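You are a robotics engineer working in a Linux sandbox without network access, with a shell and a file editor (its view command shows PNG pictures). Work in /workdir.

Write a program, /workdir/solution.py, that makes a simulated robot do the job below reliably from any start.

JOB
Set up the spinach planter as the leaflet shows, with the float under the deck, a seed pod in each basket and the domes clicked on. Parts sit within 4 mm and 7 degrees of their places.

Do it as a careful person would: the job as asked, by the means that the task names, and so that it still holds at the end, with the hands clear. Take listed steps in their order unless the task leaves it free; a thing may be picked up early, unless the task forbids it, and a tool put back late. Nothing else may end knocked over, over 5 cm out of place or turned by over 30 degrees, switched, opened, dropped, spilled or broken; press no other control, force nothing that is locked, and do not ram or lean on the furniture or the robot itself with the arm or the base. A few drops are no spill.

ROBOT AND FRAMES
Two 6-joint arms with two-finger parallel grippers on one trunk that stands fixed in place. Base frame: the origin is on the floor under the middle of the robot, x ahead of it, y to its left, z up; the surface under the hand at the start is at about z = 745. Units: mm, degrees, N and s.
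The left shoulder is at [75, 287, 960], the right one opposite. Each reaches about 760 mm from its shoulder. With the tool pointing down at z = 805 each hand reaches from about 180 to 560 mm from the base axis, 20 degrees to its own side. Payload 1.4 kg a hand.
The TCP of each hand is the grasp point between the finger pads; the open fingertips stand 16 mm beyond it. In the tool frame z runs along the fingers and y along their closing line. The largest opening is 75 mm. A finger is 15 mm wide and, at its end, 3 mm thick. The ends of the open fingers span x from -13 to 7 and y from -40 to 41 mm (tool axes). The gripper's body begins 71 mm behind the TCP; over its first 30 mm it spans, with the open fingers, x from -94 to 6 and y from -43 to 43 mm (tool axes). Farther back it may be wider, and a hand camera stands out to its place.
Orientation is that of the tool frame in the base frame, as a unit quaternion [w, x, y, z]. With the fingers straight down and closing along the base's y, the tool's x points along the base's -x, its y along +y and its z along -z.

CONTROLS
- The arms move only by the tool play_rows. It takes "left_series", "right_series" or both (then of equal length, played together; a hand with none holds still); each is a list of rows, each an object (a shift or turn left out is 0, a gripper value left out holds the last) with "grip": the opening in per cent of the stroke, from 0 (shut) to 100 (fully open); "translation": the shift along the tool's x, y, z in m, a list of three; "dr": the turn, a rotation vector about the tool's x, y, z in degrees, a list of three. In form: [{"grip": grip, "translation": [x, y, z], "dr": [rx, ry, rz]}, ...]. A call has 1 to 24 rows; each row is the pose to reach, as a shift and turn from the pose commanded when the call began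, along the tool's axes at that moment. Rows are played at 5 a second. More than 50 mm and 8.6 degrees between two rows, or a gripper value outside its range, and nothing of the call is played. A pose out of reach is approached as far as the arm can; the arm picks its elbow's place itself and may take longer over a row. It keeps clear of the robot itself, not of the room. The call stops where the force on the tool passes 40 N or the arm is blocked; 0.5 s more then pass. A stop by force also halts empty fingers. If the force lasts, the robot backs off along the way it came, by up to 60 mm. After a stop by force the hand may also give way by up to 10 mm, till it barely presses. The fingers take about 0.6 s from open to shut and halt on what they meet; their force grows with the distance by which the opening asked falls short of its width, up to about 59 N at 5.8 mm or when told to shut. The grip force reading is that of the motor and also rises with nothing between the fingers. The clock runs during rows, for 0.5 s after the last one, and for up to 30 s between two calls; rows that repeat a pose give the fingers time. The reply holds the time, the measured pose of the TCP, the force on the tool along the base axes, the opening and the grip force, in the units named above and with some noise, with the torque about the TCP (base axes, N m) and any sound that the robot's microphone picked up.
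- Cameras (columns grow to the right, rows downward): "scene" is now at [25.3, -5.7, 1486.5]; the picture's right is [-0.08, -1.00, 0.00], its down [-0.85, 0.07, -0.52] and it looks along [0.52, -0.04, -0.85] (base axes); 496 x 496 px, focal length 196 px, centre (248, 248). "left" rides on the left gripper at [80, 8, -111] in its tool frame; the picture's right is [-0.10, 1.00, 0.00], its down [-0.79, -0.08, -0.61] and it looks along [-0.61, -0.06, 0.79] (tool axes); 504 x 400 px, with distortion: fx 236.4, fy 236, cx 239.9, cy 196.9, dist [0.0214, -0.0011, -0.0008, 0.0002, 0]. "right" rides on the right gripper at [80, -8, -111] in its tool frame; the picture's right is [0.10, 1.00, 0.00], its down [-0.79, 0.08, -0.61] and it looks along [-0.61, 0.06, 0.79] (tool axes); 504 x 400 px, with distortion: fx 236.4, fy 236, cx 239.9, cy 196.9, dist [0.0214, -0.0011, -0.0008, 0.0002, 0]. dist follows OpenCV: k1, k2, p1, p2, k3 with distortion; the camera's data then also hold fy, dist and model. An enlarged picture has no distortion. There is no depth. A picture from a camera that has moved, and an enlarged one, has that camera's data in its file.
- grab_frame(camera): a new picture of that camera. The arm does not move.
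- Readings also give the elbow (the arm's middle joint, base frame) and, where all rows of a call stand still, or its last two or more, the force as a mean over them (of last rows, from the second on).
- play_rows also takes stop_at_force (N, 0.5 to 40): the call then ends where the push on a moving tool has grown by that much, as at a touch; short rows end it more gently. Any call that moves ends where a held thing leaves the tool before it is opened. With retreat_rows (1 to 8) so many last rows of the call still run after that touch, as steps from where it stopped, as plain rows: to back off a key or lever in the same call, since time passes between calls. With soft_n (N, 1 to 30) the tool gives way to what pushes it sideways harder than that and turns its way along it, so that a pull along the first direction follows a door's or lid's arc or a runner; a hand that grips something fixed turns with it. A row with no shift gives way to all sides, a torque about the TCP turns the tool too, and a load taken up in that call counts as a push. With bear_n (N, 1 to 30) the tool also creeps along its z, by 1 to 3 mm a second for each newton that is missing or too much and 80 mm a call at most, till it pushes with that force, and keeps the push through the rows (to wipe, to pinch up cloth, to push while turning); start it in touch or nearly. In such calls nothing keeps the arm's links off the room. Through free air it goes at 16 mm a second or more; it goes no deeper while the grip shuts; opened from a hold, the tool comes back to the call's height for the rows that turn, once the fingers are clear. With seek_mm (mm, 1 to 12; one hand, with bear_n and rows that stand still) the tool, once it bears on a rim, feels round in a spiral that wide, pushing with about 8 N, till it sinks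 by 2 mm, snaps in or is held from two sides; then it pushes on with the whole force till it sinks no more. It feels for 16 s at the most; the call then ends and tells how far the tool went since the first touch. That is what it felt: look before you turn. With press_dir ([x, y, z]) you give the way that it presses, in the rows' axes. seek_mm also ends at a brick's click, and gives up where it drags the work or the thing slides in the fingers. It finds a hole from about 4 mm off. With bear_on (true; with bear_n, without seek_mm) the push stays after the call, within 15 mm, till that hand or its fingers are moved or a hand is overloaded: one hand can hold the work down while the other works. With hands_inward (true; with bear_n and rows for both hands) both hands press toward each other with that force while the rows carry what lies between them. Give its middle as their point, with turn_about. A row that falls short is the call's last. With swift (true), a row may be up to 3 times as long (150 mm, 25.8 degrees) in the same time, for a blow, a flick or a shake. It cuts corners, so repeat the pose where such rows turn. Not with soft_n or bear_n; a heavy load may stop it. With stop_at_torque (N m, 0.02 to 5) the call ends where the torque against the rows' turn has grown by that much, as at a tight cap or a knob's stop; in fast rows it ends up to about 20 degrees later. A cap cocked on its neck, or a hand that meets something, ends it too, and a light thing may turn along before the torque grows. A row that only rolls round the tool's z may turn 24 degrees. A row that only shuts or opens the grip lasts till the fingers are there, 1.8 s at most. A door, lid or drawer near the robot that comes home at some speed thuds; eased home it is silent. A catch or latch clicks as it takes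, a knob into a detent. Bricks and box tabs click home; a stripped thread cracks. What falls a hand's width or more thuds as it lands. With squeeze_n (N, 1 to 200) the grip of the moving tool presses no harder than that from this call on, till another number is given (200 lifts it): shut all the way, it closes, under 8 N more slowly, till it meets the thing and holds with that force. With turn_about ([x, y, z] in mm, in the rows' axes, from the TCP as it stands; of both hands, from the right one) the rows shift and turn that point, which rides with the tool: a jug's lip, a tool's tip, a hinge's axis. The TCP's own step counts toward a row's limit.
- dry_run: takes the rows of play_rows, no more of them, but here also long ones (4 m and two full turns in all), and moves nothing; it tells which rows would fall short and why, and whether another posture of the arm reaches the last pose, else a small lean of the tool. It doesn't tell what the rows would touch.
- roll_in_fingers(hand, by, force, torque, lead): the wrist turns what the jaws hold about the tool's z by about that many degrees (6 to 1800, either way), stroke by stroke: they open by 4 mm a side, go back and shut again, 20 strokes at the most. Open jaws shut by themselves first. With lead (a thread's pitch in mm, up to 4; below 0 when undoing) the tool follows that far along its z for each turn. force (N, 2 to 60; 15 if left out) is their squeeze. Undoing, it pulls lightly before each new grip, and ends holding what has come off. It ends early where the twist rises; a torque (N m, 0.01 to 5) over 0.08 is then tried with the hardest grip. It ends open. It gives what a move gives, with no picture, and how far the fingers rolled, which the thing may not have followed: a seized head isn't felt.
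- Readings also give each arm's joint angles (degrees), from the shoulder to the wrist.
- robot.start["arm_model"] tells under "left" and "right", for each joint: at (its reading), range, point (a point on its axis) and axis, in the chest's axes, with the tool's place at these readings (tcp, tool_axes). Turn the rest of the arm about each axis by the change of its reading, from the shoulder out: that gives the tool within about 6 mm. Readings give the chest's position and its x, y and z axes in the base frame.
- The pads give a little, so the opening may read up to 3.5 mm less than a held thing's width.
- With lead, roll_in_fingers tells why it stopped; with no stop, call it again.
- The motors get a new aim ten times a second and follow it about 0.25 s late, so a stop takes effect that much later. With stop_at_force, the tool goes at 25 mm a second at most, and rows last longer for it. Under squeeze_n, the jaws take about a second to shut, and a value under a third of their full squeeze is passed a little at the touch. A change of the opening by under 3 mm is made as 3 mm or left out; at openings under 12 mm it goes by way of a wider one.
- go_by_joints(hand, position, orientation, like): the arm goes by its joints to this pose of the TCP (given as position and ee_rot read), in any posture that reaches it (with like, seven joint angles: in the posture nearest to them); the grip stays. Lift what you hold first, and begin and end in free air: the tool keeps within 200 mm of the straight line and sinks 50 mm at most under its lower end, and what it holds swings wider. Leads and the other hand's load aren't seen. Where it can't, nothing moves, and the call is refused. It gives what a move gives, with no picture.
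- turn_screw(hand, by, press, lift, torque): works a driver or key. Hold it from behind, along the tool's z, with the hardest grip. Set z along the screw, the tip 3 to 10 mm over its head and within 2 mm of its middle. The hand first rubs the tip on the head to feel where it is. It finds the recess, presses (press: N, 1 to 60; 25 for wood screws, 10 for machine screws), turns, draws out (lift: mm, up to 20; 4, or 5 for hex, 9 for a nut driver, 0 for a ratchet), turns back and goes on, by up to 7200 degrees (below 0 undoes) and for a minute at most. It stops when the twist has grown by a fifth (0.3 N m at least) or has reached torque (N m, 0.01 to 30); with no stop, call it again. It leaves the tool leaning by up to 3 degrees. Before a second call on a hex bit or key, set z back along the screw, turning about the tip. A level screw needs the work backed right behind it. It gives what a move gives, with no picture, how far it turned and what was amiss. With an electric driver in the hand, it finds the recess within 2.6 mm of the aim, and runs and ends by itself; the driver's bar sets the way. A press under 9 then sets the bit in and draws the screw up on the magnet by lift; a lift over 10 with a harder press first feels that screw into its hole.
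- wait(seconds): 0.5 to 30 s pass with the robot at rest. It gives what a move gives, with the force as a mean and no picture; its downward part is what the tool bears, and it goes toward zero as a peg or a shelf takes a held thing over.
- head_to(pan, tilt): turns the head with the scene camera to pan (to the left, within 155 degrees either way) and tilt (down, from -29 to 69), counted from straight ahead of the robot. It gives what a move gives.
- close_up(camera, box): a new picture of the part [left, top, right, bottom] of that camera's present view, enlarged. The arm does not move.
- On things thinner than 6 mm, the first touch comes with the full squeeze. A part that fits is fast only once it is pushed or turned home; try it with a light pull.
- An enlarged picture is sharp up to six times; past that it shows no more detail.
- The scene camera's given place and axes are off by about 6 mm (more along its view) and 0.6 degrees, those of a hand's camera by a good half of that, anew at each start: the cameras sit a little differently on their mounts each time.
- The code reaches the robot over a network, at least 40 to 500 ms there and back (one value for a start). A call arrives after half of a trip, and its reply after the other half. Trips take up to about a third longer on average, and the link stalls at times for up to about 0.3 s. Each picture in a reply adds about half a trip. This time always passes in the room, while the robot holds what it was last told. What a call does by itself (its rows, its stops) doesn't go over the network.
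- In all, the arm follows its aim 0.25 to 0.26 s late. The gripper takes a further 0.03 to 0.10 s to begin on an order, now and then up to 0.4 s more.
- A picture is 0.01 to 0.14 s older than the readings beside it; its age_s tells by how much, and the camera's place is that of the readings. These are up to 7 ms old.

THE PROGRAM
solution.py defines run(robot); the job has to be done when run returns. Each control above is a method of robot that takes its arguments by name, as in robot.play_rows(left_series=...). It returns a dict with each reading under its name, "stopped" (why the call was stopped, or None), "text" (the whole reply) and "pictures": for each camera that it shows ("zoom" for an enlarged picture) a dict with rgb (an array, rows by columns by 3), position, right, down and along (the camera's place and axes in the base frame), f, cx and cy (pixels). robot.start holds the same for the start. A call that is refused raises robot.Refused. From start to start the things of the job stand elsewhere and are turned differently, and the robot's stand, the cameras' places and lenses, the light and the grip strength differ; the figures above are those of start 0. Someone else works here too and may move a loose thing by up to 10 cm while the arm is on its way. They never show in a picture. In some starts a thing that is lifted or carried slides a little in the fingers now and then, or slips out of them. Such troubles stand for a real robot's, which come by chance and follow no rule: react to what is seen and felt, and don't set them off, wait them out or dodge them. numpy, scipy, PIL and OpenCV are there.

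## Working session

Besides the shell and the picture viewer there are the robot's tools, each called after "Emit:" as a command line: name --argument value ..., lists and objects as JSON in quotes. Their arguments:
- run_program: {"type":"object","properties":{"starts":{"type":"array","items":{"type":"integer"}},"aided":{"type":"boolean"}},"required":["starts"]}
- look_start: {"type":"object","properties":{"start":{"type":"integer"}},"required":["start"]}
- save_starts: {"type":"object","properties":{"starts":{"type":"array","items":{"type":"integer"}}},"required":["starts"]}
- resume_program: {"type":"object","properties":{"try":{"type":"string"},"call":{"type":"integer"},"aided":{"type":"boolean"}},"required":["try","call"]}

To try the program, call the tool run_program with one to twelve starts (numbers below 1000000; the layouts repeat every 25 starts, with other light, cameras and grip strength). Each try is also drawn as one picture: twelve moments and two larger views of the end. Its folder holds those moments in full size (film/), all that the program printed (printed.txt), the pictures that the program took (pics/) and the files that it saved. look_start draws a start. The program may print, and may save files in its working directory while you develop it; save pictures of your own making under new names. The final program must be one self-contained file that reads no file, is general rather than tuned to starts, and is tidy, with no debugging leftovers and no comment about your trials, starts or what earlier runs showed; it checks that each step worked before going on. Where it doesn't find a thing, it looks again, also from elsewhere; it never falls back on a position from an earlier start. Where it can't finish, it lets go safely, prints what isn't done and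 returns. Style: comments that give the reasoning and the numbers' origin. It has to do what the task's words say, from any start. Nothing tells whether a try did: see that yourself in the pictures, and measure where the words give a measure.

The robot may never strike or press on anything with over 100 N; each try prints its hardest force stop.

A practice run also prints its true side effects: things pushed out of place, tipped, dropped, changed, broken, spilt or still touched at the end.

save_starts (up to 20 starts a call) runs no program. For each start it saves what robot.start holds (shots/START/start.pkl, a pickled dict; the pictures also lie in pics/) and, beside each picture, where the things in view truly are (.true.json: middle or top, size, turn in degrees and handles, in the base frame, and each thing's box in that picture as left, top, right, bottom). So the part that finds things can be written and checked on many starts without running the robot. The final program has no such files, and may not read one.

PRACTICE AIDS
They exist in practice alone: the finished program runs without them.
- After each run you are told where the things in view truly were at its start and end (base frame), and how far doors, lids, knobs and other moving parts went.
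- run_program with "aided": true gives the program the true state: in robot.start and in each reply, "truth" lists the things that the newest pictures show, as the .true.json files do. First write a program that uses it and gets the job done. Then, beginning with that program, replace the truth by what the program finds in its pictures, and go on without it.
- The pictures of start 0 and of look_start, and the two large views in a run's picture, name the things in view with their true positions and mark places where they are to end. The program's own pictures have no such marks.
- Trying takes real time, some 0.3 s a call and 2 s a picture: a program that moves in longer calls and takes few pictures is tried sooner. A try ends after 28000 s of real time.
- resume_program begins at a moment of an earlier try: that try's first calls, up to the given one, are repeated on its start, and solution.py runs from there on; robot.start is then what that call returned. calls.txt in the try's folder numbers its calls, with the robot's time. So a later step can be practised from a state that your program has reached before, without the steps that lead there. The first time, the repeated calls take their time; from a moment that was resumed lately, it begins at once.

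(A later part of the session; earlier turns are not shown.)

Emit:
run_program --starts '[91,93,100,101,102,103,104,105,107,108,109,110]' --aided true

```text
start 91: the program ran to its end; ended at 1112 s after 652 calls; force stops 0; side effects: none; picture: runs/036_start91/film.png
truly, at the start (base frame, mm): water float middle [462.0, -288.0, 804.0], turned 110.0 degrees; planter deck middle [416.0, -30.0, 775.0], turned -90.0 degrees; net basket middle [309.0, 247.0, 784.0], turned 173.0 degrees; spinach seed pod middle [456.0, 342.0, 788.0], turned -28.0 degrees; net basket middle [338.0, 348.0, 784.0], turned 132.0 degrees; spinach seed pod middle [398.0, 226.0, 788.0], turned -97.0 degrees; net basket middle [225.0, 214.0, 772.0], turned 105.0 degrees; spinach seed pod middle [492.0, 248.0, 788.0], turned 165.0 degrees; spinach seed pod middle [521.0, 372.0, 776.0], turned 58.0 degrees; lamp post middle [516.0, -278.0, 857.0], turned -90.0 degrees; lamp post middle [516.0, -352.0, 857.0], turned -90.0 degrees; grow light bar middle [511.0, -30.0, 776.0], turned -90.0 degrees; grow dome middle [495.0, -433.0, 762.0], turned -3.0 degrees; grow dome middle [294.0, -318.0, 774.0], turned -70.0 degrees; grow dome middle [377.0, -367.0, 774.0], turned -139.0 degrees; grow dome middle [319.0, -446.0, 762.0], turned 16.0 degrees
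truly, at the end (base frame, mm): water float middle [315.0, -145.0, 808.0], turned 172.0 degrees; planter deck middle [316.0, -31.0, 827.0], turned -90.0 degrees; net basket middle [315.0, -91.0, 822.0], turned 128.0 degrees; spinach seed pod middle [315.0, -90.0, 830.0], turned -57.0 degrees; net basket middle [315.0, 21.0, 822.0], turned -85.0 degrees; spinach seed pod middle [317.0, 76.0, 830.0], turned -136.0 degrees; net basket middle [316.0, -35.0, 822.0], turned 121.0 degrees; spinach seed pod middle [314.0, 21.0, 830.0], turned 75.0 degrees; net basket middle [316.0, 76.0, 822.0], turned -29.0 degrees; spinach seed pod middle [316.0, -34.0, 830.0], turned 0.0 degrees; lamp post middle [316.0, -194.0, 877.0], turned -60.0 degrees; lamp post middle [316.0, 134.0, 877.0], turned -29.0 degrees; grow light bar middle [315.0, -31.0, 972.0], turned -90.0 degrees; grow dome middle [315.0, 21.0, 861.0], turned 30.0 degrees; grow dome middle [316.0, -35.0, 861.0], turned 84.0 degrees; grow dome middle [315.0, -91.0, 861.0], turned -110.0 degrees
the basket is no longer under the hand; trying again
The planter is set up.

start 93: the program ran to its end; ended at 1179 s after 672 calls; force stops 0; side effects: none; picture: runs/036_start93/film.png
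truly, at the start (base frame, mm): water float middle [397.0, -392.0, 792.0], turned -154.0 degrees; planter deck middle [466.0, 20.0, 775.0], turned -90.0 degrees; net basket middle [407.0, 265.0, 784.0], turned 34.0 degrees; spinach seed pod middle [638.0, 344.0, 776.0], turned -63.0 degrees; net basket middle [310.0, 398.0, 784.0], turned 30.0 degrees; spinach seed pod middle [561.0, 295.0, 788.0], turned -63.0 degrees; net basket middle [390.0, 435.0, 772.0], turned -44.0 degrees; spinach seed pod middle [418.0, 349.0, 788.0], turned 130.0 degrees; net basket middle [535.0, 431.0, 762.0], turned -52.0 degrees; spinach seed pod middle [508.0, 327.0, 788.0], turned -70.0 degrees; lamp post middle [566.0, -228.0, 857.0], turned -90.0 degrees; lamp post middle [566.0, -302.0, 857.0], turned -90.0 degrees; grow light bar middle [561.0, 20.0, 776.0], turned -90.0 degrees; grow dome middle [341.0, -225.0, 774.0], turned -90.0 degrees; grow dome middle [520.0, -372.0, 770.0], turned -166.0 degrees; grow dome middle [306.0, -300.0, 774.0], turned 30.0 degrees
truly, at the end (base frame, mm): water float middle [365.0, -96.0, 808.0], turned -121.0 degrees; planter deck middle [366.0, 20.0, 827.0], turned -90.0 degrees; net basket middle [366.0, 70.0, 822.0], turned 1.0 degrees; spinach seed pod middle [366.0, 128.0, 830.0], turned -111.0 degrees; net basket middle [366.0, 15.0, 822.0], turned -2.0 degrees; spinach seed pod middle [367.0, 71.0, 830.0], turned -63.0 degrees; net basket middle [365.0, -42.0, 822.0], turned -74.0 degrees; spinach seed pod middle [365.0, -42.0, 830.0], turned 116.0 degrees; net basket middle [366.0, 127.0, 822.0], turned 125.0 degrees; spinach seed pod middle [366.0, 14.0, 830.0], turned -103.0 degrees; lamp post middle [366.0, -144.0, 877.0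], turned -60.0 degrees; lamp post middle [366.0, 184.0, 877.0], turned -30.0 degrees; grow light bar middle [366.0, 20.0, 972.0], turned -90.0 degrees; grow dome middle [366.0, 15.0, 861.0], turned 43.0 degrees; grow dome middle [365.0, -42.0, 861.0], turned -122.0 degrees; grow dome middle [366.0, 70.0, 861.0], turned 115.0 degrees
the pod ended 29 mm above and 9 mm beside its place; trying again
the dome sits askew in the fingers; trying again
the post ended 13 mm above and 7 mm beside its place; trying again
The planter is set up.

start 100: the program ran to its end; ended at 994 s after 615 calls; force stops 0; side effects: none; picture: runs/036_start100/film.png
truly, at the start (base frame, mm): water float middle [438.0, -433.0, 792.0], turned 54.0 degrees; planter deck middle [466.0, -30.0, 775.0], turned -90.0 degrees; net basket middle [419.0, 388.0, 772.0], turned 54.0 degrees; spinach seed pod middle [572.0, 224.0, 788.0], turned -98.0 degrees; net basket middle [373.0, 297.0, 784.0], turned 168.0 degrees; spinach seed pod middle [608.0, 366.0, 776.0], turned -117.0 degrees; net basket middle [343.0, 195.0, 784.0], turned -90.0 degrees; spinach seed pod middle [339.0, 361.0, 776.0], turned -12.0 degrees; net basket middle [437.0, 196.0, 784.0], turned 77.0 degrees; spinach seed pod middle [279.0, 240.0, 776.0], turned -165.0 degrees; lamp post middle [566.0, -278.0, 857.0], turned -90.0 degrees; lamp post middle [566.0, -352.0, 857.0], turned -90.0 degrees; grow light bar middle [580.0, -3.0, 776.0], turned 89.0 degrees; grow dome middle [432.0, -291.0, 774.0], turned 20.0 degrees; grow dome middle [325.0, -444.0, 762.0], turned 106.0 degrees; grow dome middle [326.0, -339.0, 774.0], turned 171.0 degrees
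truly, at the end (base frame, mm): water float middle [366.0, -146.0, 808.0], turned 70.0 degrees; planter deck middle [366.0, -29.0, 827.0], turned -90.0 degrees; net basket middle [366.0, -90.0, 822.0], turned 31.0 degrees; spinach seed pod middle [366.0, 21.0, 830.0], turned -142.0 degrees; net basket middle [366.0, -35.0, 822.0], turned 150.0 degrees; spinach seed pod middle [366.0, 77.0, 830.0], turned -177.0 degrees; net basket middle [365.0, 77.0, 822.0], turned -104.0 degrees; spinach seed pod middle [365.0, -90.0, 830.0], turned -36.0 degrees; net basket middle [365.0, 21.0, 822.0], turned 47.0 degrees; spinach seed pod middle [366.0, -35.0, 830.0], turned -177.0 degrees; lamp post middle [366.0, -194.0, 877.0], turned -90.0 degrees; lamp post middle [366.0, 134.0, 877.0], turned -30.0 degrees; grow light bar middle [366.0, -30.0, 972.0], turned 90.0 degrees; grow dome middle [366.0, -35.0, 861.0], turned 43.0 degrees; grow dome middle [365.0, 77.0, 861.0], turned -150.0 degrees; grow dome middle [365.0, 21.0, 861.0], turned -9.0 degrees
The planter is set up.

start 101: the program ran to its end; ended at 1118 s after 619 calls; force stops 0; side effects: none; picture: runs/036_start101/film.png
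truly, at the start (base frame, mm): water float middle [424.0, -336.0, 792.0], turned 156.0 degrees; planter deck middle [466.0, 70.0, 775.0], turned -90.0 degrees; net basket middle [529.0, 492.0, 763.0], turned -179.0 degrees; spinach seed pod middle [284.0, 402.0, 776.0], turned -180.0 degrees; net basket middle [358.0, 413.0, 784.0], turned -20.0 degrees; spinach seed pod middle [538.0, 388.0, 788.0], turned -124.0 degrees; net basket middle [410.0, 329.0, 784.0], turned -102.0 degrees; net basket middle [454.0, 477.0, 762.0], turned -42.0 degrees; spinach seed pod middle [608.0, 425.0, 788.0], turned 85.0 degrees; lamp post middle [566.0, -178.0, 857.0], turned -90.0 degrees; lamp post middle [566.0, -252.0, 857.0], turned -90.0 degrees; grow light bar middle [561.0, 70.0, 776.0], turned -90.0 degrees; grow dome middle [574.0, -332.0, 768.0], turned 127.0 degrees; grow dome middle [317.0, -331.0, 768.0], turned 14.0 degrees; grow dome middle [387.0, -262.0, 774.0], turned 177.0 degrees; grow dome middle [494.0, -303.0, 774.0], turned -137.0 degrees
truly, at the end (base frame, mm): water float middle [366.0, -45.0, 808.0], turned -175.0 degrees; planter deck middle [366.0, 69.0, 827.0], turned -90.0 degrees; net basket middle [367.0, 176.0, 822.0], turned 28.0 degrees; spinach seed pod middle [367.0, 9.0, 830.0], turned 132.0 degrees; net basket middle [367.0, 9.0, 822.0], turned -76.0 degrees; spinach seed pod middle [365.0, 64.0, 830.0], turned 174.0 degrees; net basket middle [366.0, 64.0, 822.0], turned -117.0 degrees; spinach seed pod middle [367.0, 120.0, 830.0], turned 98.0 degrees; net basket middle [367.0, 120.0, 822.0], turned 120.0 degrees; spinach seed pod middle [367.0, 176.0, 830.0], turned 115.0 degrees; lamp post middle [366.0, -94.0, 877.0], turned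 -60.0 degrees; lamp post middle [366.0, 234.0, 877.0], turned -75.0 degrees; grow light bar middle [366.0, 70.0, 972.0], turned -90.0 degrees; grow dome middle [367.0, 9.0, 861.0], turned -85.0 degrees; grow dome middle [367.0, 176.0, 861.0], turned 153.0 degrees; grow dome middle [366.0, 64.0, 861.0], turned -27.0 degrees
left arm: the part slipped out of the fingers; trying again
The planter is set up.

start 102: the program ran to its end; ended at 1374 s after 671 calls; force stops 0; side effects: none; picture: runs/036_start102/film.png
truly, at the start (base frame, mm): water float middle [457.0, -468.0, 804.0], turned -14.0 degrees; planter deck middle [416.0, -130.0, 775.0], turned -90.0 degrees; net basket middle [247.0, 93.0, 784.0], turned -89.0 degrees; net basket middle [294.0, 227.0, 784.0], turned -113.0 degrees; spinach seed pod middle [282.0, 287.0, 776.0], turned 10.0 degrees; net basket middle [227.0, 196.0, 772.0], turned -169.0 degrees; spinach seed pod middle [602.0, 148.0, 757.0], turned -116.0 degrees; net basket middle [307.0, 139.0, 784.0], turned 174.0 degrees; spinach seed pod middle [489.0, 232.0, 788.0], turned 51.0 degrees; lamp post middle [516.0, -378.0, 857.0], turned -90.0 degrees; lamp post middle [516.0, -452.0, 857.0], turned -90.0 degrees; grow light bar middle [505.0, -74.0, 776.0], turned -90.0 degrees; grow dome middle [291.0, -375.0, 774.0], turned -90.0 degrees; grow dome middle [279.0, -581.0, 762.0], turned 14.0 degrees; grow dome middle [391.0, -465.0, 774.0], turned 25.0 degrees; grow dome middle [506.0, -536.0, 762.0], turned 77.0 degrees
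truly, at the end (base frame, mm): water float middle [315.0, -245.0, 808.0], turned 91.0 degrees; planter deck middle [316.0, -131.0, 827.0], turned -90.0 degrees; net basket middle [316.0, -136.0, 822.0], turned -162.0 degrees; spinach seed pod middle [318.0, -193.0, 830.0], turned 67.0 degrees; net basket middle [316.0, -79.0, 822.0], turned -138.0 degrees; spinach seed pod middle [316.0, -136.0, 830.0], turned -4.0 degrees; net basket middle [316.0, -24.0, 822.0], turned -180.0 degrees; spinach seed pod middle [316.0, -25.0, 830.0], turned 142.0 degrees; net basket middle [317.0, -192.0, 822.0], turned 168.0 degrees; spinach seed pod middle [316.0, -79.0, 830.0], turned 21.0 degrees; lamp post middle [316.0, -294.0, 877.0], turned -60.0 degrees; lamp post middle [316.0, 34.0, 877.0], turned -15.0 degrees; grow light bar middle [316.0, -129.0, 972.0], turned -90.0 degrees; grow dome middle [316.0, -24.0, 861.0], turned 65.0 degrees; grow dome middle [317.0, -192.0, 861.0], turned -159.0 degrees; grow dome middle [316.0, -79.0, 861.0], turned 55.0 degrees
the dome is not seen where the fingers should have it; trying again
right arm: the part slipped out of the fingers; trying again
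The planter is set up.

start 103: the program ran to its end; ended at 992 s after 650 calls; force stops 0; side effects: none; picture: runs/036_start103/film.png
truly, at the start (base frame, mm): water float middle [413.0, -335.0, 792.0], turned 29.0 degrees; planter deck middle [516.0, 70.0, 775.0], turned -90.0 degrees; net basket middle [432.0, 389.0, 784.0], turned 165.0 degrees; spinach seed pod middle [331.0, 359.0, 776.0], turned -87.0 degrees; net basket middle [558.0, 479.0, 772.0], turned -66.0 degrees; net basket middle [645.0, 301.0, 784.0], turned -177.0 degrees; spinach seed pod middle [374.0, 367.0, 788.0], turned 67.0 degrees; net basket middle [374.0, 468.0, 772.0], turned -124.0 degrees; spinach seed pod middle [571.0, 300.0, 788.0], turned -170.0 degrees; lamp post middle [616.0, -178.0, 857.0], turned -90.0 degrees; lamp post middle [616.0, -252.0, 857.0], turned -90.0 degrees; grow light bar middle [611.0, 70.0, 776.0], turned -90.0 degrees; grow dome middle [543.0, -203.0, 774.0], turned 116.0 degrees; grow dome middle [427.0, -260.0, 774.0], turned -36.0 degrees; grow dome middle [471.0, -175.0, 774.0], turned -90.0 degrees; grow dome middle [579.0, -381.0, 762.0], turned 13.0 degrees
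truly, at the end (base frame, mm): water float middle [416.0, -45.0, 808.0], turned 45.0 degrees; planter deck middle [417.0, 71.0, 827.0], turned -90.0 degrees; net basket middle [416.0, 66.0, 822.0], turned 135.0 degrees; spinach seed pod middle [415.0, 66.0, 830.0], turned -104.0 degrees; net basket middle [417.0, 123.0, 822.0], turned -140.0 degrees; spinach seed pod middle [417.0, 122.0, 830.0], turned -127.0 degrees; net basket middle [418.0, 177.0, 822.0], turned 105.0 degrees; spinach seed pod middle [417.0, 10.0, 830.0], turned 104.0 degrees; net basket middle [417.0, 9.0, 822.0], turned -138.0 degrees; spinach seed pod middle [417.0, 176.0, 830.0], turned 129.0 degrees; lamp post middle [416.0, -94.0, 877.0], turned -59.0 degrees; lamp post middle [416.0, 234.0, 877.0], turned -105.0 degrees; grow light bar middle [415.0, 71.0, 972.0], turned -90.0 degrees; grow dome middle [417.0, 9.0, 861.0], turned -50.0 degrees; grow dome middle [417.0, 123.0, 861.0], turned -7.0 degrees; grow dome middle [416.0, 66.0, 861.0], turned -89.0 degrees
The planter is set up.

start 104: the program ran to its end; ended at 1195 s after 740 calls; force stops 0; side effects: none; picture: runs/036_start104/film.png
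truly, at the start (base frame, mm): water float middle [259.0, -390.0, 804.0], turned -28.0 degrees; planter deck middle [416.0, -130.0, 775.0], turned -90.0 degrees; net basket middle [375.0, 123.0, 784.0], turned 139.0 degrees; spinach seed pod middle [231.0, 230.0, 776.0], turned 19.0 degrees; net basket middle [323.0, 220.0, 784.0], turned 120.0 degrees; spinach seed pod middle [549.0, 277.0, 776.0], turned 8.0 degrees; net basket middle [539.0, 124.0, 784.0], turned 97.0 degrees; spinach seed pod middle [450.0, 108.0, 788.0], turned 24.0 degrees; net basket middle [401.0, 279.0, 763.0], turned 6.0 degrees; spinach seed pod middle [259.0, 161.0, 788.0], turned -18.0 degrees; lamp post middle [516.0, -378.0, 857.0], turned -90.0 degrees; lamp post middle [516.0, -452.0, 857.0], turned -90.0 degrees; grow light bar middle [511.0, -130.0, 776.0], turned -90.0 degrees; grow dome middle [416.0, -531.0, 768.0], turned 157.0 degrees; grow dome middle [247.0, -502.0, 770.0], turned 140.0 degrees; grow dome middle [393.0, -384.0, 774.0], turned -89.0 degrees
truly, at the end (base frame, mm): water float middle [315.0, -246.0, 808.0], turned -13.0 degrees; planter deck middle [316.0, -129.0, 827.0], turned -90.0 degrees; net basket middle [314.0, -23.0, 822.0], turned 15.0 degrees; spinach seed pod middle [317.0, -80.0, 830.0], turned -10.0 degrees; net basket middle [316.0, -190.0, 822.0], turned 105.0 degrees; spinach seed pod middle [316.0, -134.0, 830.0], turned -8.0 degrees; net basket middle [316.0, -134.0, 822.0], turned 80.0 degrees; spinach seed pod middle [315.0, -23.0, 830.0], turned 8.0 degrees; net basket middle [317.0, -80.0, 822.0], turned -164.0 degrees; spinach seed pod middle [315.0, -191.0, 830.0], turned -4.0 degrees; lamp post middle [316.0, 34.0, 877.0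], turned 105.0 degrees; lamp post middle [316.0, -294.0, 877.0], turned -90.0 degrees; grow light bar middle [317.0, -130.0, 972.0], turned -90.0 degrees; grow dome middle [317.0, -80.0, 861.0], turned -56.0 degrees; grow dome middle [316.0, -190.0, 861.0], turned -148.0 degrees; grow dome middle [314.0, -23.0, 861.0], turned 45.0 degrees
the basket is no longer under the hand; trying again
the fingers closed to 44 mm on the dome; trying again
The planter is set up.

start 105: the program ran to its end; ended at 996 s after 652 calls; force stops 0; side effects: none; picture: runs/036_start105/film.png
truly, at the start (base frame, mm): water float middle [624.0, -485.0, 792.0], turned -115.0 degrees; planter deck middle [516.0, -80.0, 775.0], turned -90.0 degrees; net basket middle [329.0, 145.0, 772.0], turned -122.0 degrees; spinach seed pod middle [649.0, 224.0, 788.0], turned 169.0 degrees; net basket middle [353.0, 319.0, 772.0], turned 137.0 degrees; spinach seed pod middle [474.0, 335.0, 757.0], turned -171.0 degrees; net basket middle [565.0, 377.0, 773.0], turned 4.0 degrees; spinach seed pod middle [456.0, 148.0, 788.0], turned 93.0 degrees; net basket middle [477.0, 204.0, 784.0], turned -53.0 degrees; spinach seed pod middle [370.0, 256.0, 788.0], turned -88.0 degrees; lamp post middle [616.0, -328.0, 857.0], turned -90.0 degrees; lamp post middle [616.0, -402.0, 857.0], turned -90.0 degrees; grow light bar middle [611.0, -80.0, 776.0], turned -90.0 degrees; grow dome middle [387.0, -484.0, 768.0], turned -176.0 degrees; grow dome middle [561.0, -497.0, 762.0], turned 27.0 degrees; grow dome middle [425.0, -361.0, 774.0], turned 156.0 degrees
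truly, at the end (base frame, mm): water float middle [417.0, -195.0, 808.0], turned -25.0 degrees; planter deck middle [416.0, -79.0, 827.0], turned -90.0 degrees; net basket middle [417.0, -141.0, 822.0], turned -136.0 degrees; spinach seed pod middle [415.0, -27.0, 830.0], turned 80.0 degrees; net basket middle [416.0, -83.0, 822.0], turned 123.0 degrees; spinach seed pod middle [416.0, 29.0, 830.0], turned 161.0 degrees; net basket middle [416.0, 29.0, 822.0], turned -78.0 degrees; spinach seed pod middle [416.0, -83.0, 830.0], turned 17.0 degrees; net basket middle [415.0, -27.0, 822.0], turned -76.0 degrees; spinach seed pod middle [417.0, -141.0, 830.0], turned -62.0 degrees; lamp post middle [416.0, -243.0, 877.0], turned -60.0 degrees; lamp post middle [416.0, 84.0, 877.0], turned -15.0 degrees; grow light bar middle [415.0, -80.0, 972.0], turned -90.0 degrees; grow dome middle [415.0, -27.0, 861.0], turned -134.0 degrees; grow dome middle [417.0, -141.0, 861.0], turned 27.0 degrees; grow dome middle [416.0, 29.0, 861.0], turned 172.0 degrees
The planter is set up.

start 107: the program ran to its end; ended at 1212 s after 670 calls; force stops 0; side effects: none; picture: runs/036_start107/film.png
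truly, at the start (base frame, mm): water float middle [362.0, -261.0, 804.0], turned 83.0 degrees; planter deck middle [516.0, 70.0, 775.0], turned -90.0 degrees; net basket middle [359.0, 486.0, 772.0], turned -99.0 degrees; spinach seed pod middle [531.0, 329.0, 788.0], turned -138.0 degrees; net basket middle [348.0, 383.0, 784.0], turned -90.0 degrees; spinach seed pod middle [515.0, 387.0, 788.0], turned -99.0 degrees; net basket middle [674.0, 461.0, 772.0], turned 19.0 degrees; spinach seed pod middle [658.0, 393.0, 788.0], turned -13.0 degrees; net basket middle [459.0, 408.0, 784.0], turned -106.0 degrees; spinach seed pod middle [548.0, 442.0, 788.0], turned -147.0 degrees; lamp post middle [616.0, -178.0, 857.0], turned -90.0 degrees; grow light bar middle [611.0, 70.0, 776.0], turned -90.0 degrees; grow dome middle [432.0, -382.0, 762.0], turned -83.0 degrees; grow dome middle [348.0, -330.0, 768.0], turned -77.0 degrees; grow dome middle [480.0, -224.0, 774.0], turned 166.0 degrees; grow dome middle [529.0, -330.0, 768.0], turned 141.0 degrees
truly, at the end (base frame, mm): water float middle [416.0, -45.0, 808.0], turned 83.0 degrees; planter deck middle [417.0, 71.0, 827.0], turned -90.0 degrees; net basket middle [417.0, 9.0, 822.0], turned -113.0 degrees; spinach seed pod middle [417.0, 10.0, 830.0], turned 163.0 degrees; net basket middle [417.0, 66.0, 822.0], turned -120.0 degrees; spinach seed pod middle [416.0, 65.0, 830.0], turned -114.0 degrees; net basket middle [417.0, 178.0, 822.0], turned -57.0 degrees; spinach seed pod middle [417.0, 178.0, 830.0], turned -88.0 degrees; net basket middle [417.0, 123.0, 822.0], turned -150.0 degrees; spinach seed pod middle [417.0, 122.0, 830.0], turned 169.0 degrees; lamp post middle [416.0, -94.0, 877.0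], turned -45.0 degrees; lamp post middle [416.0, 234.0, 877.0], turned -89.0 degrees; grow light bar middle [415.0, 70.0, 972.0], turned -90.0 degrees; grow dome middle [417.0, 9.0, 861.0], turned -21.0 degrees; grow dome middle [417.0, 123.0, 861.0], turned 99.0 degrees; grow dome middle [417.0, 66.0, 861.0], turned 168.0 degrees
the dome sits askew in the fingers; trying again
The planter is set up.

start 108: the program ran to its end; ended at 1267 s after 839 calls; force stops 0; side effects: none; picture: runs/036_start108/film.png
truly, at the start (base frame, mm): water float middle [538.0, -283.0, 804.0], turned -2.0 degrees; planter deck middle [516.0, -30.0, 775.0], turned -90.0 degrees; net basket middle [559.0, 293.0, 784.0], turned -162.0 degrees; spinach seed pod middle [558.0, 389.0, 757.0], turned -179.0 degrees; net basket middle [325.0, 218.0, 772.0], turned -89.0 degrees; spinach seed pod middle [410.0, 370.0, 776.0], turned 99.0 degrees; net basket middle [680.0, 235.0, 772.0], turned -158.0 degrees; spinach seed pod middle [461.0, 228.0, 788.0], turned -142.0 degrees; net basket middle [650.0, 368.0, 772.0], turned -149.0 degrees; spinach seed pod middle [329.0, 312.0, 776.0], turned 38.0 degrees; lamp post middle [616.0, -278.0, 857.0], turned -90.0 degrees; lamp post middle [616.0, -352.0, 857.0], turned -90.0 degrees; grow light bar middle [611.0, -30.0, 776.0], turned -90.0 degrees; grow dome middle [346.0, -423.0, 768.0], turned 11.0 degrees; grow dome middle [541.0, -391.0, 774.0], turned 107.0 degrees; grow dome middle [402.0, -349.0, 774.0], turned 128.0 degrees
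truly, at the end (base frame, mm): water float middle [416.0, -146.0, 808.0], turned 0.0 degrees; planter deck middle [416.0, -31.0, 827.0], turned -90.0 degrees; net basket middle [417.0, -36.0, 822.0], turned 152.0 degrees; spinach seed pod middle [416.0, 76.0, 830.0], turned 140.0 degrees; net basket middle [416.0, -92.0, 822.0], turned -166.0 degrees; spinach seed pod middle [416.0, -92.0, 830.0], turned -143.0 degrees; net basket middle [416.0, 76.0, 822.0], turned 104.0 degrees; spinach seed pod middle [416.0, 20.0, 830.0], turned -69.0 degrees; net basket middle [416.0, 21.0, 822.0], turned 93.0 degrees; spinach seed pod middle [416.0, -37.0, 830.0], turned 39.0 degrees; lamp post middle [416.0, -194.0, 877.0], turned -90.0 degrees; lamp post middle [416.0, 134.0, 877.0], turned -30.0 degrees; grow light bar middle [416.0, -31.0, 972.0], turned -90.0 degrees; grow dome middle [416.0, -92.0, 861.0], turned -132.0 degrees; grow dome middle [416.0, 21.0, 861.0], turned 125.0 degrees; grow dome middle [416.0, 76.0, 861.0], turned 156.0 degrees
right arm: the part slipped out of the fingers; trying again
the dome sits askew in the fingers; trying again
the dome sits askew in the fingers; trying again
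the dome sits askew in the fingers; trying again
the light bar is not where it was seen; trying again
The planter is set up.

start 109: the program ran to its end; ended at 1116 s after 673 calls; force stops 0; side effects: none; picture: runs/036_start109/film.png
truly, at the start (base frame, mm): water float middle [464.0, -547.0, 756.0], turned -110.0 degrees; planter deck middle [516.0, -80.0, 775.0], turned -90.0 degrees; net basket middle [367.0, 172.0, 784.0], turned 117.0 degrees; spinach seed pod middle [399.0, 321.0, 776.0], turned -34.0 degrees; net basket middle [530.0, 258.0, 784.0], turned -39.0 degrees; spinach seed pod middle [469.0, 233.0, 788.0], turned -34.0 degrees; net basket middle [467.0, 165.0, 784.0], turned -56.0 degrees; spinach seed pod middle [618.0, 222.0, 788.0], turned -95.0 degrees; net basket middle [526.0, 335.0, 772.0], turned 33.0 degrees; spinach seed pod middle [640.0, 287.0, 788.0], turned -165.0 degrees; lamp post middle [616.0, -328.0, 857.0], turned -90.0 degrees; lamp post middle [616.0, -402.0, 857.0], turned -90.0 degrees; grow light bar middle [611.0, -80.0, 776.0], turned -90.0 degrees; grow dome middle [541.0, -368.0, 774.0], turned -163.0 degrees; grow dome middle [364.0, -363.0, 774.0], turned 113.0 degrees; grow dome middle [459.0, -357.0, 774.0], turned -2.0 degrees
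truly, at the end (base frame, mm): water float middle [417.0, -194.0, 808.0], turned -85.0 degrees; planter deck middle [415.0, -79.0, 827.0], turned -90.0 degrees; net basket middle [415.0, -140.0, 822.0], turned 176.0 degrees; spinach seed pod middle [414.0, -140.0, 830.0], turned -67.0 degrees; net basket middle [415.0, -28.0, 822.0], turned -69.0 degrees; spinach seed pod middle [413.0, -83.0, 830.0], turned -96.0 degrees; net basket middle [416.0, 28.0, 822.0], turned -75.0 degrees; spinach seed pod middle [416.0, -27.0, 830.0], turned -170.0 degrees; net basket middle [414.0, -83.0, 822.0], turned 15.0 degrees; spinach seed pod middle [416.0, 28.0, 830.0], turned 175.0 degrees; lamp post middle [416.0, -244.0, 877.0], turned -59.0 degrees; lamp post middle [416.0, 84.0, 877.0], turned -14.0 degrees; grow light bar middle [416.0, -79.0, 972.0], turned -90.0 degrees; grow dome middle [415.0, -140.0, 861.0], turned -103.0 degrees; grow dome middle [415.0, -28.0, 861.0], turned 145.0 degrees; grow dome middle [414.0, -83.0, 861.0], turned 28.0 degrees
right arm: the part slipped out of the fingers; trying again
The planter is set up.

start 110: the program ran to its end; ended at 957 s after 624 calls; force stops 0; side effects: none; picture: runs/036_start110/film.png
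truly, at the start (base frame, mm): water float middle [499.0, -298.0, 804.0], turned 15.0 degrees; planter deck middle [466.0, 20.0, 775.0], turned -90.0 degrees; net basket middle [422.0, 281.0, 784.0], turned -169.0 degrees; spinach seed pod middle [614.0, 370.0, 788.0], turned -56.0 degrees; net basket middle [542.0, 431.0, 772.0], turned 109.0 degrees; spinach seed pod middle [578.0, 291.0, 788.0], turned -12.0 degrees; net basket middle [418.0, 364.0, 784.0], turned -5.0 degrees; spinach seed pod middle [636.0, 308.0, 776.0], turned 116.0 degrees; net basket middle [316.0, 335.0, 784.0], turned 138.0 degrees; spinach seed pod middle [487.0, 392.0, 788.0], turned 1.0 degrees; lamp post middle [566.0, -228.0, 857.0], turned -90.0 degrees; lamp post middle [566.0, -302.0, 857.0], turned -90.0 degrees; grow light bar middle [561.0, 20.0, 776.0], turned -90.0 degrees; grow dome middle [517.0, -385.0, 762.0], turned 38.0 degrees; grow dome middle [385.0, -387.0, 762.0], turned 177.0 degrees; grow dome middle [410.0, -260.0, 774.0], turned 75.0 degrees
truly, at the end (base frame, mm): water float middle [366.0, -94.0, 808.0], turned 74.0 degrees; planter deck middle [366.0, 20.0, 827.0], turned -90.0 degrees; net basket middle [366.0, 70.0, 822.0], turned 160.0 degrees; spinach seed pod middle [366.0, 71.0, 830.0], turned -114.0 degrees; net basket middle [367.0, 128.0, 822.0], turned 33.0 degrees; spinach seed pod middle [366.0, 15.0, 830.0], turned -72.0 degrees; net basket middle [367.0, 14.0, 822.0], turned -20.0 degrees; spinach seed pod middle [367.0, 128.0, 830.0], turned 52.0 degrees; net basket middle [367.0, -41.0, 822.0], turned 105.0 degrees; spinach seed pod middle [367.0, -42.0, 830.0], turned -17.0 degrees; lamp post middle [366.0, -144.0, 877.0], turned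 -60.0 degrees; lamp post middle [366.0, 184.0, 877.0], turned -30.0 degrees; grow light bar middle [366.0, 20.0, 972.0], turned -90.0 degrees; grow dome middle [366.0, 70.0, 861.0], turned -159.0 degrees; grow dome middle [367.0, 128.0, 861.0], turned -32.0 degrees; grow dome middle [367.0, 14.0, 861.0], turned 101.0 degrees
The planter is set up.
```

```bash
cd /workdir && ls -la && cat build.sh && wc -l src/*.py && diff -r src /tmp/src_036 && echo same; ls runs | tail -20
```

```text
total 200
drwxr-xr-x  10 agent agent   4096 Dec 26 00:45 .
drwxr-xr-x  22 root  root    4096 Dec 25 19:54 ..
drwxr-xr-x   2 agent agent   4096 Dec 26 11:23 __pycache__
-rwxr-xr-x   1 agent agent    439 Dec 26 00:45 build.sh
drwxr-xr-x   2 agent agent   4096 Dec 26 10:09 dev
drwxr-xr-x   2 agent agent   4096 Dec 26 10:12 pics
-rwxr-xr-x   1 agent agent    687 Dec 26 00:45 resume.sh
drwxr-xr-x 141 agent agent   4096 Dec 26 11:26 runs
drwxr-xr-x  15 agent agent   4096 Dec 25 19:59 shots
-rw-r--r--   1 agent agent 149451 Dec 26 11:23 solution.py
drwxr-xr-x   2 agent agent   4096 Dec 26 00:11 src
drwxr-xr-x   3 agent agent   4096 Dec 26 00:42 src_old
drwxr-xr-x   3 agent agent   4096 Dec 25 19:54 start0
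#!/bin/bash
# build.sh exp.py  -> dev build with an experiment's run(); build.sh dev -> full program with log; build.sh final
cd /workdir
case $1 in
 final) cat src/*.py | grep -v '# dev$' | sed 's/  # final$//' > solution.py;;
 dev) cat src/*.py dev/harness.py | grep -v '# final$' > solution.py;;
 *) cat src/*.py dev/harness.py "$@" | grep -v '# final$' > solution.py;;
esac
python3 -m py_compile solution.py && wc -l solution.py; date
   146 src/10_geometry.py
   315 src/20_vision.py
   316 src/30_shapes.py
   333 src/40_arm.py
   343 src/50_scene.py
   246 src/55_stock.py
   194 src/60_plan.py
   662 src/70_job.py
  2555 total
same
035_start85
035_start86
035_start87
035_start88
035_start89
035_start90
035_start91
035_start92
036_start100
036_start101
036_start102
036_start103
036_start104
036_start105
036_start107
036_start108
036_start109
036_start110
036_start91
036_start93
```

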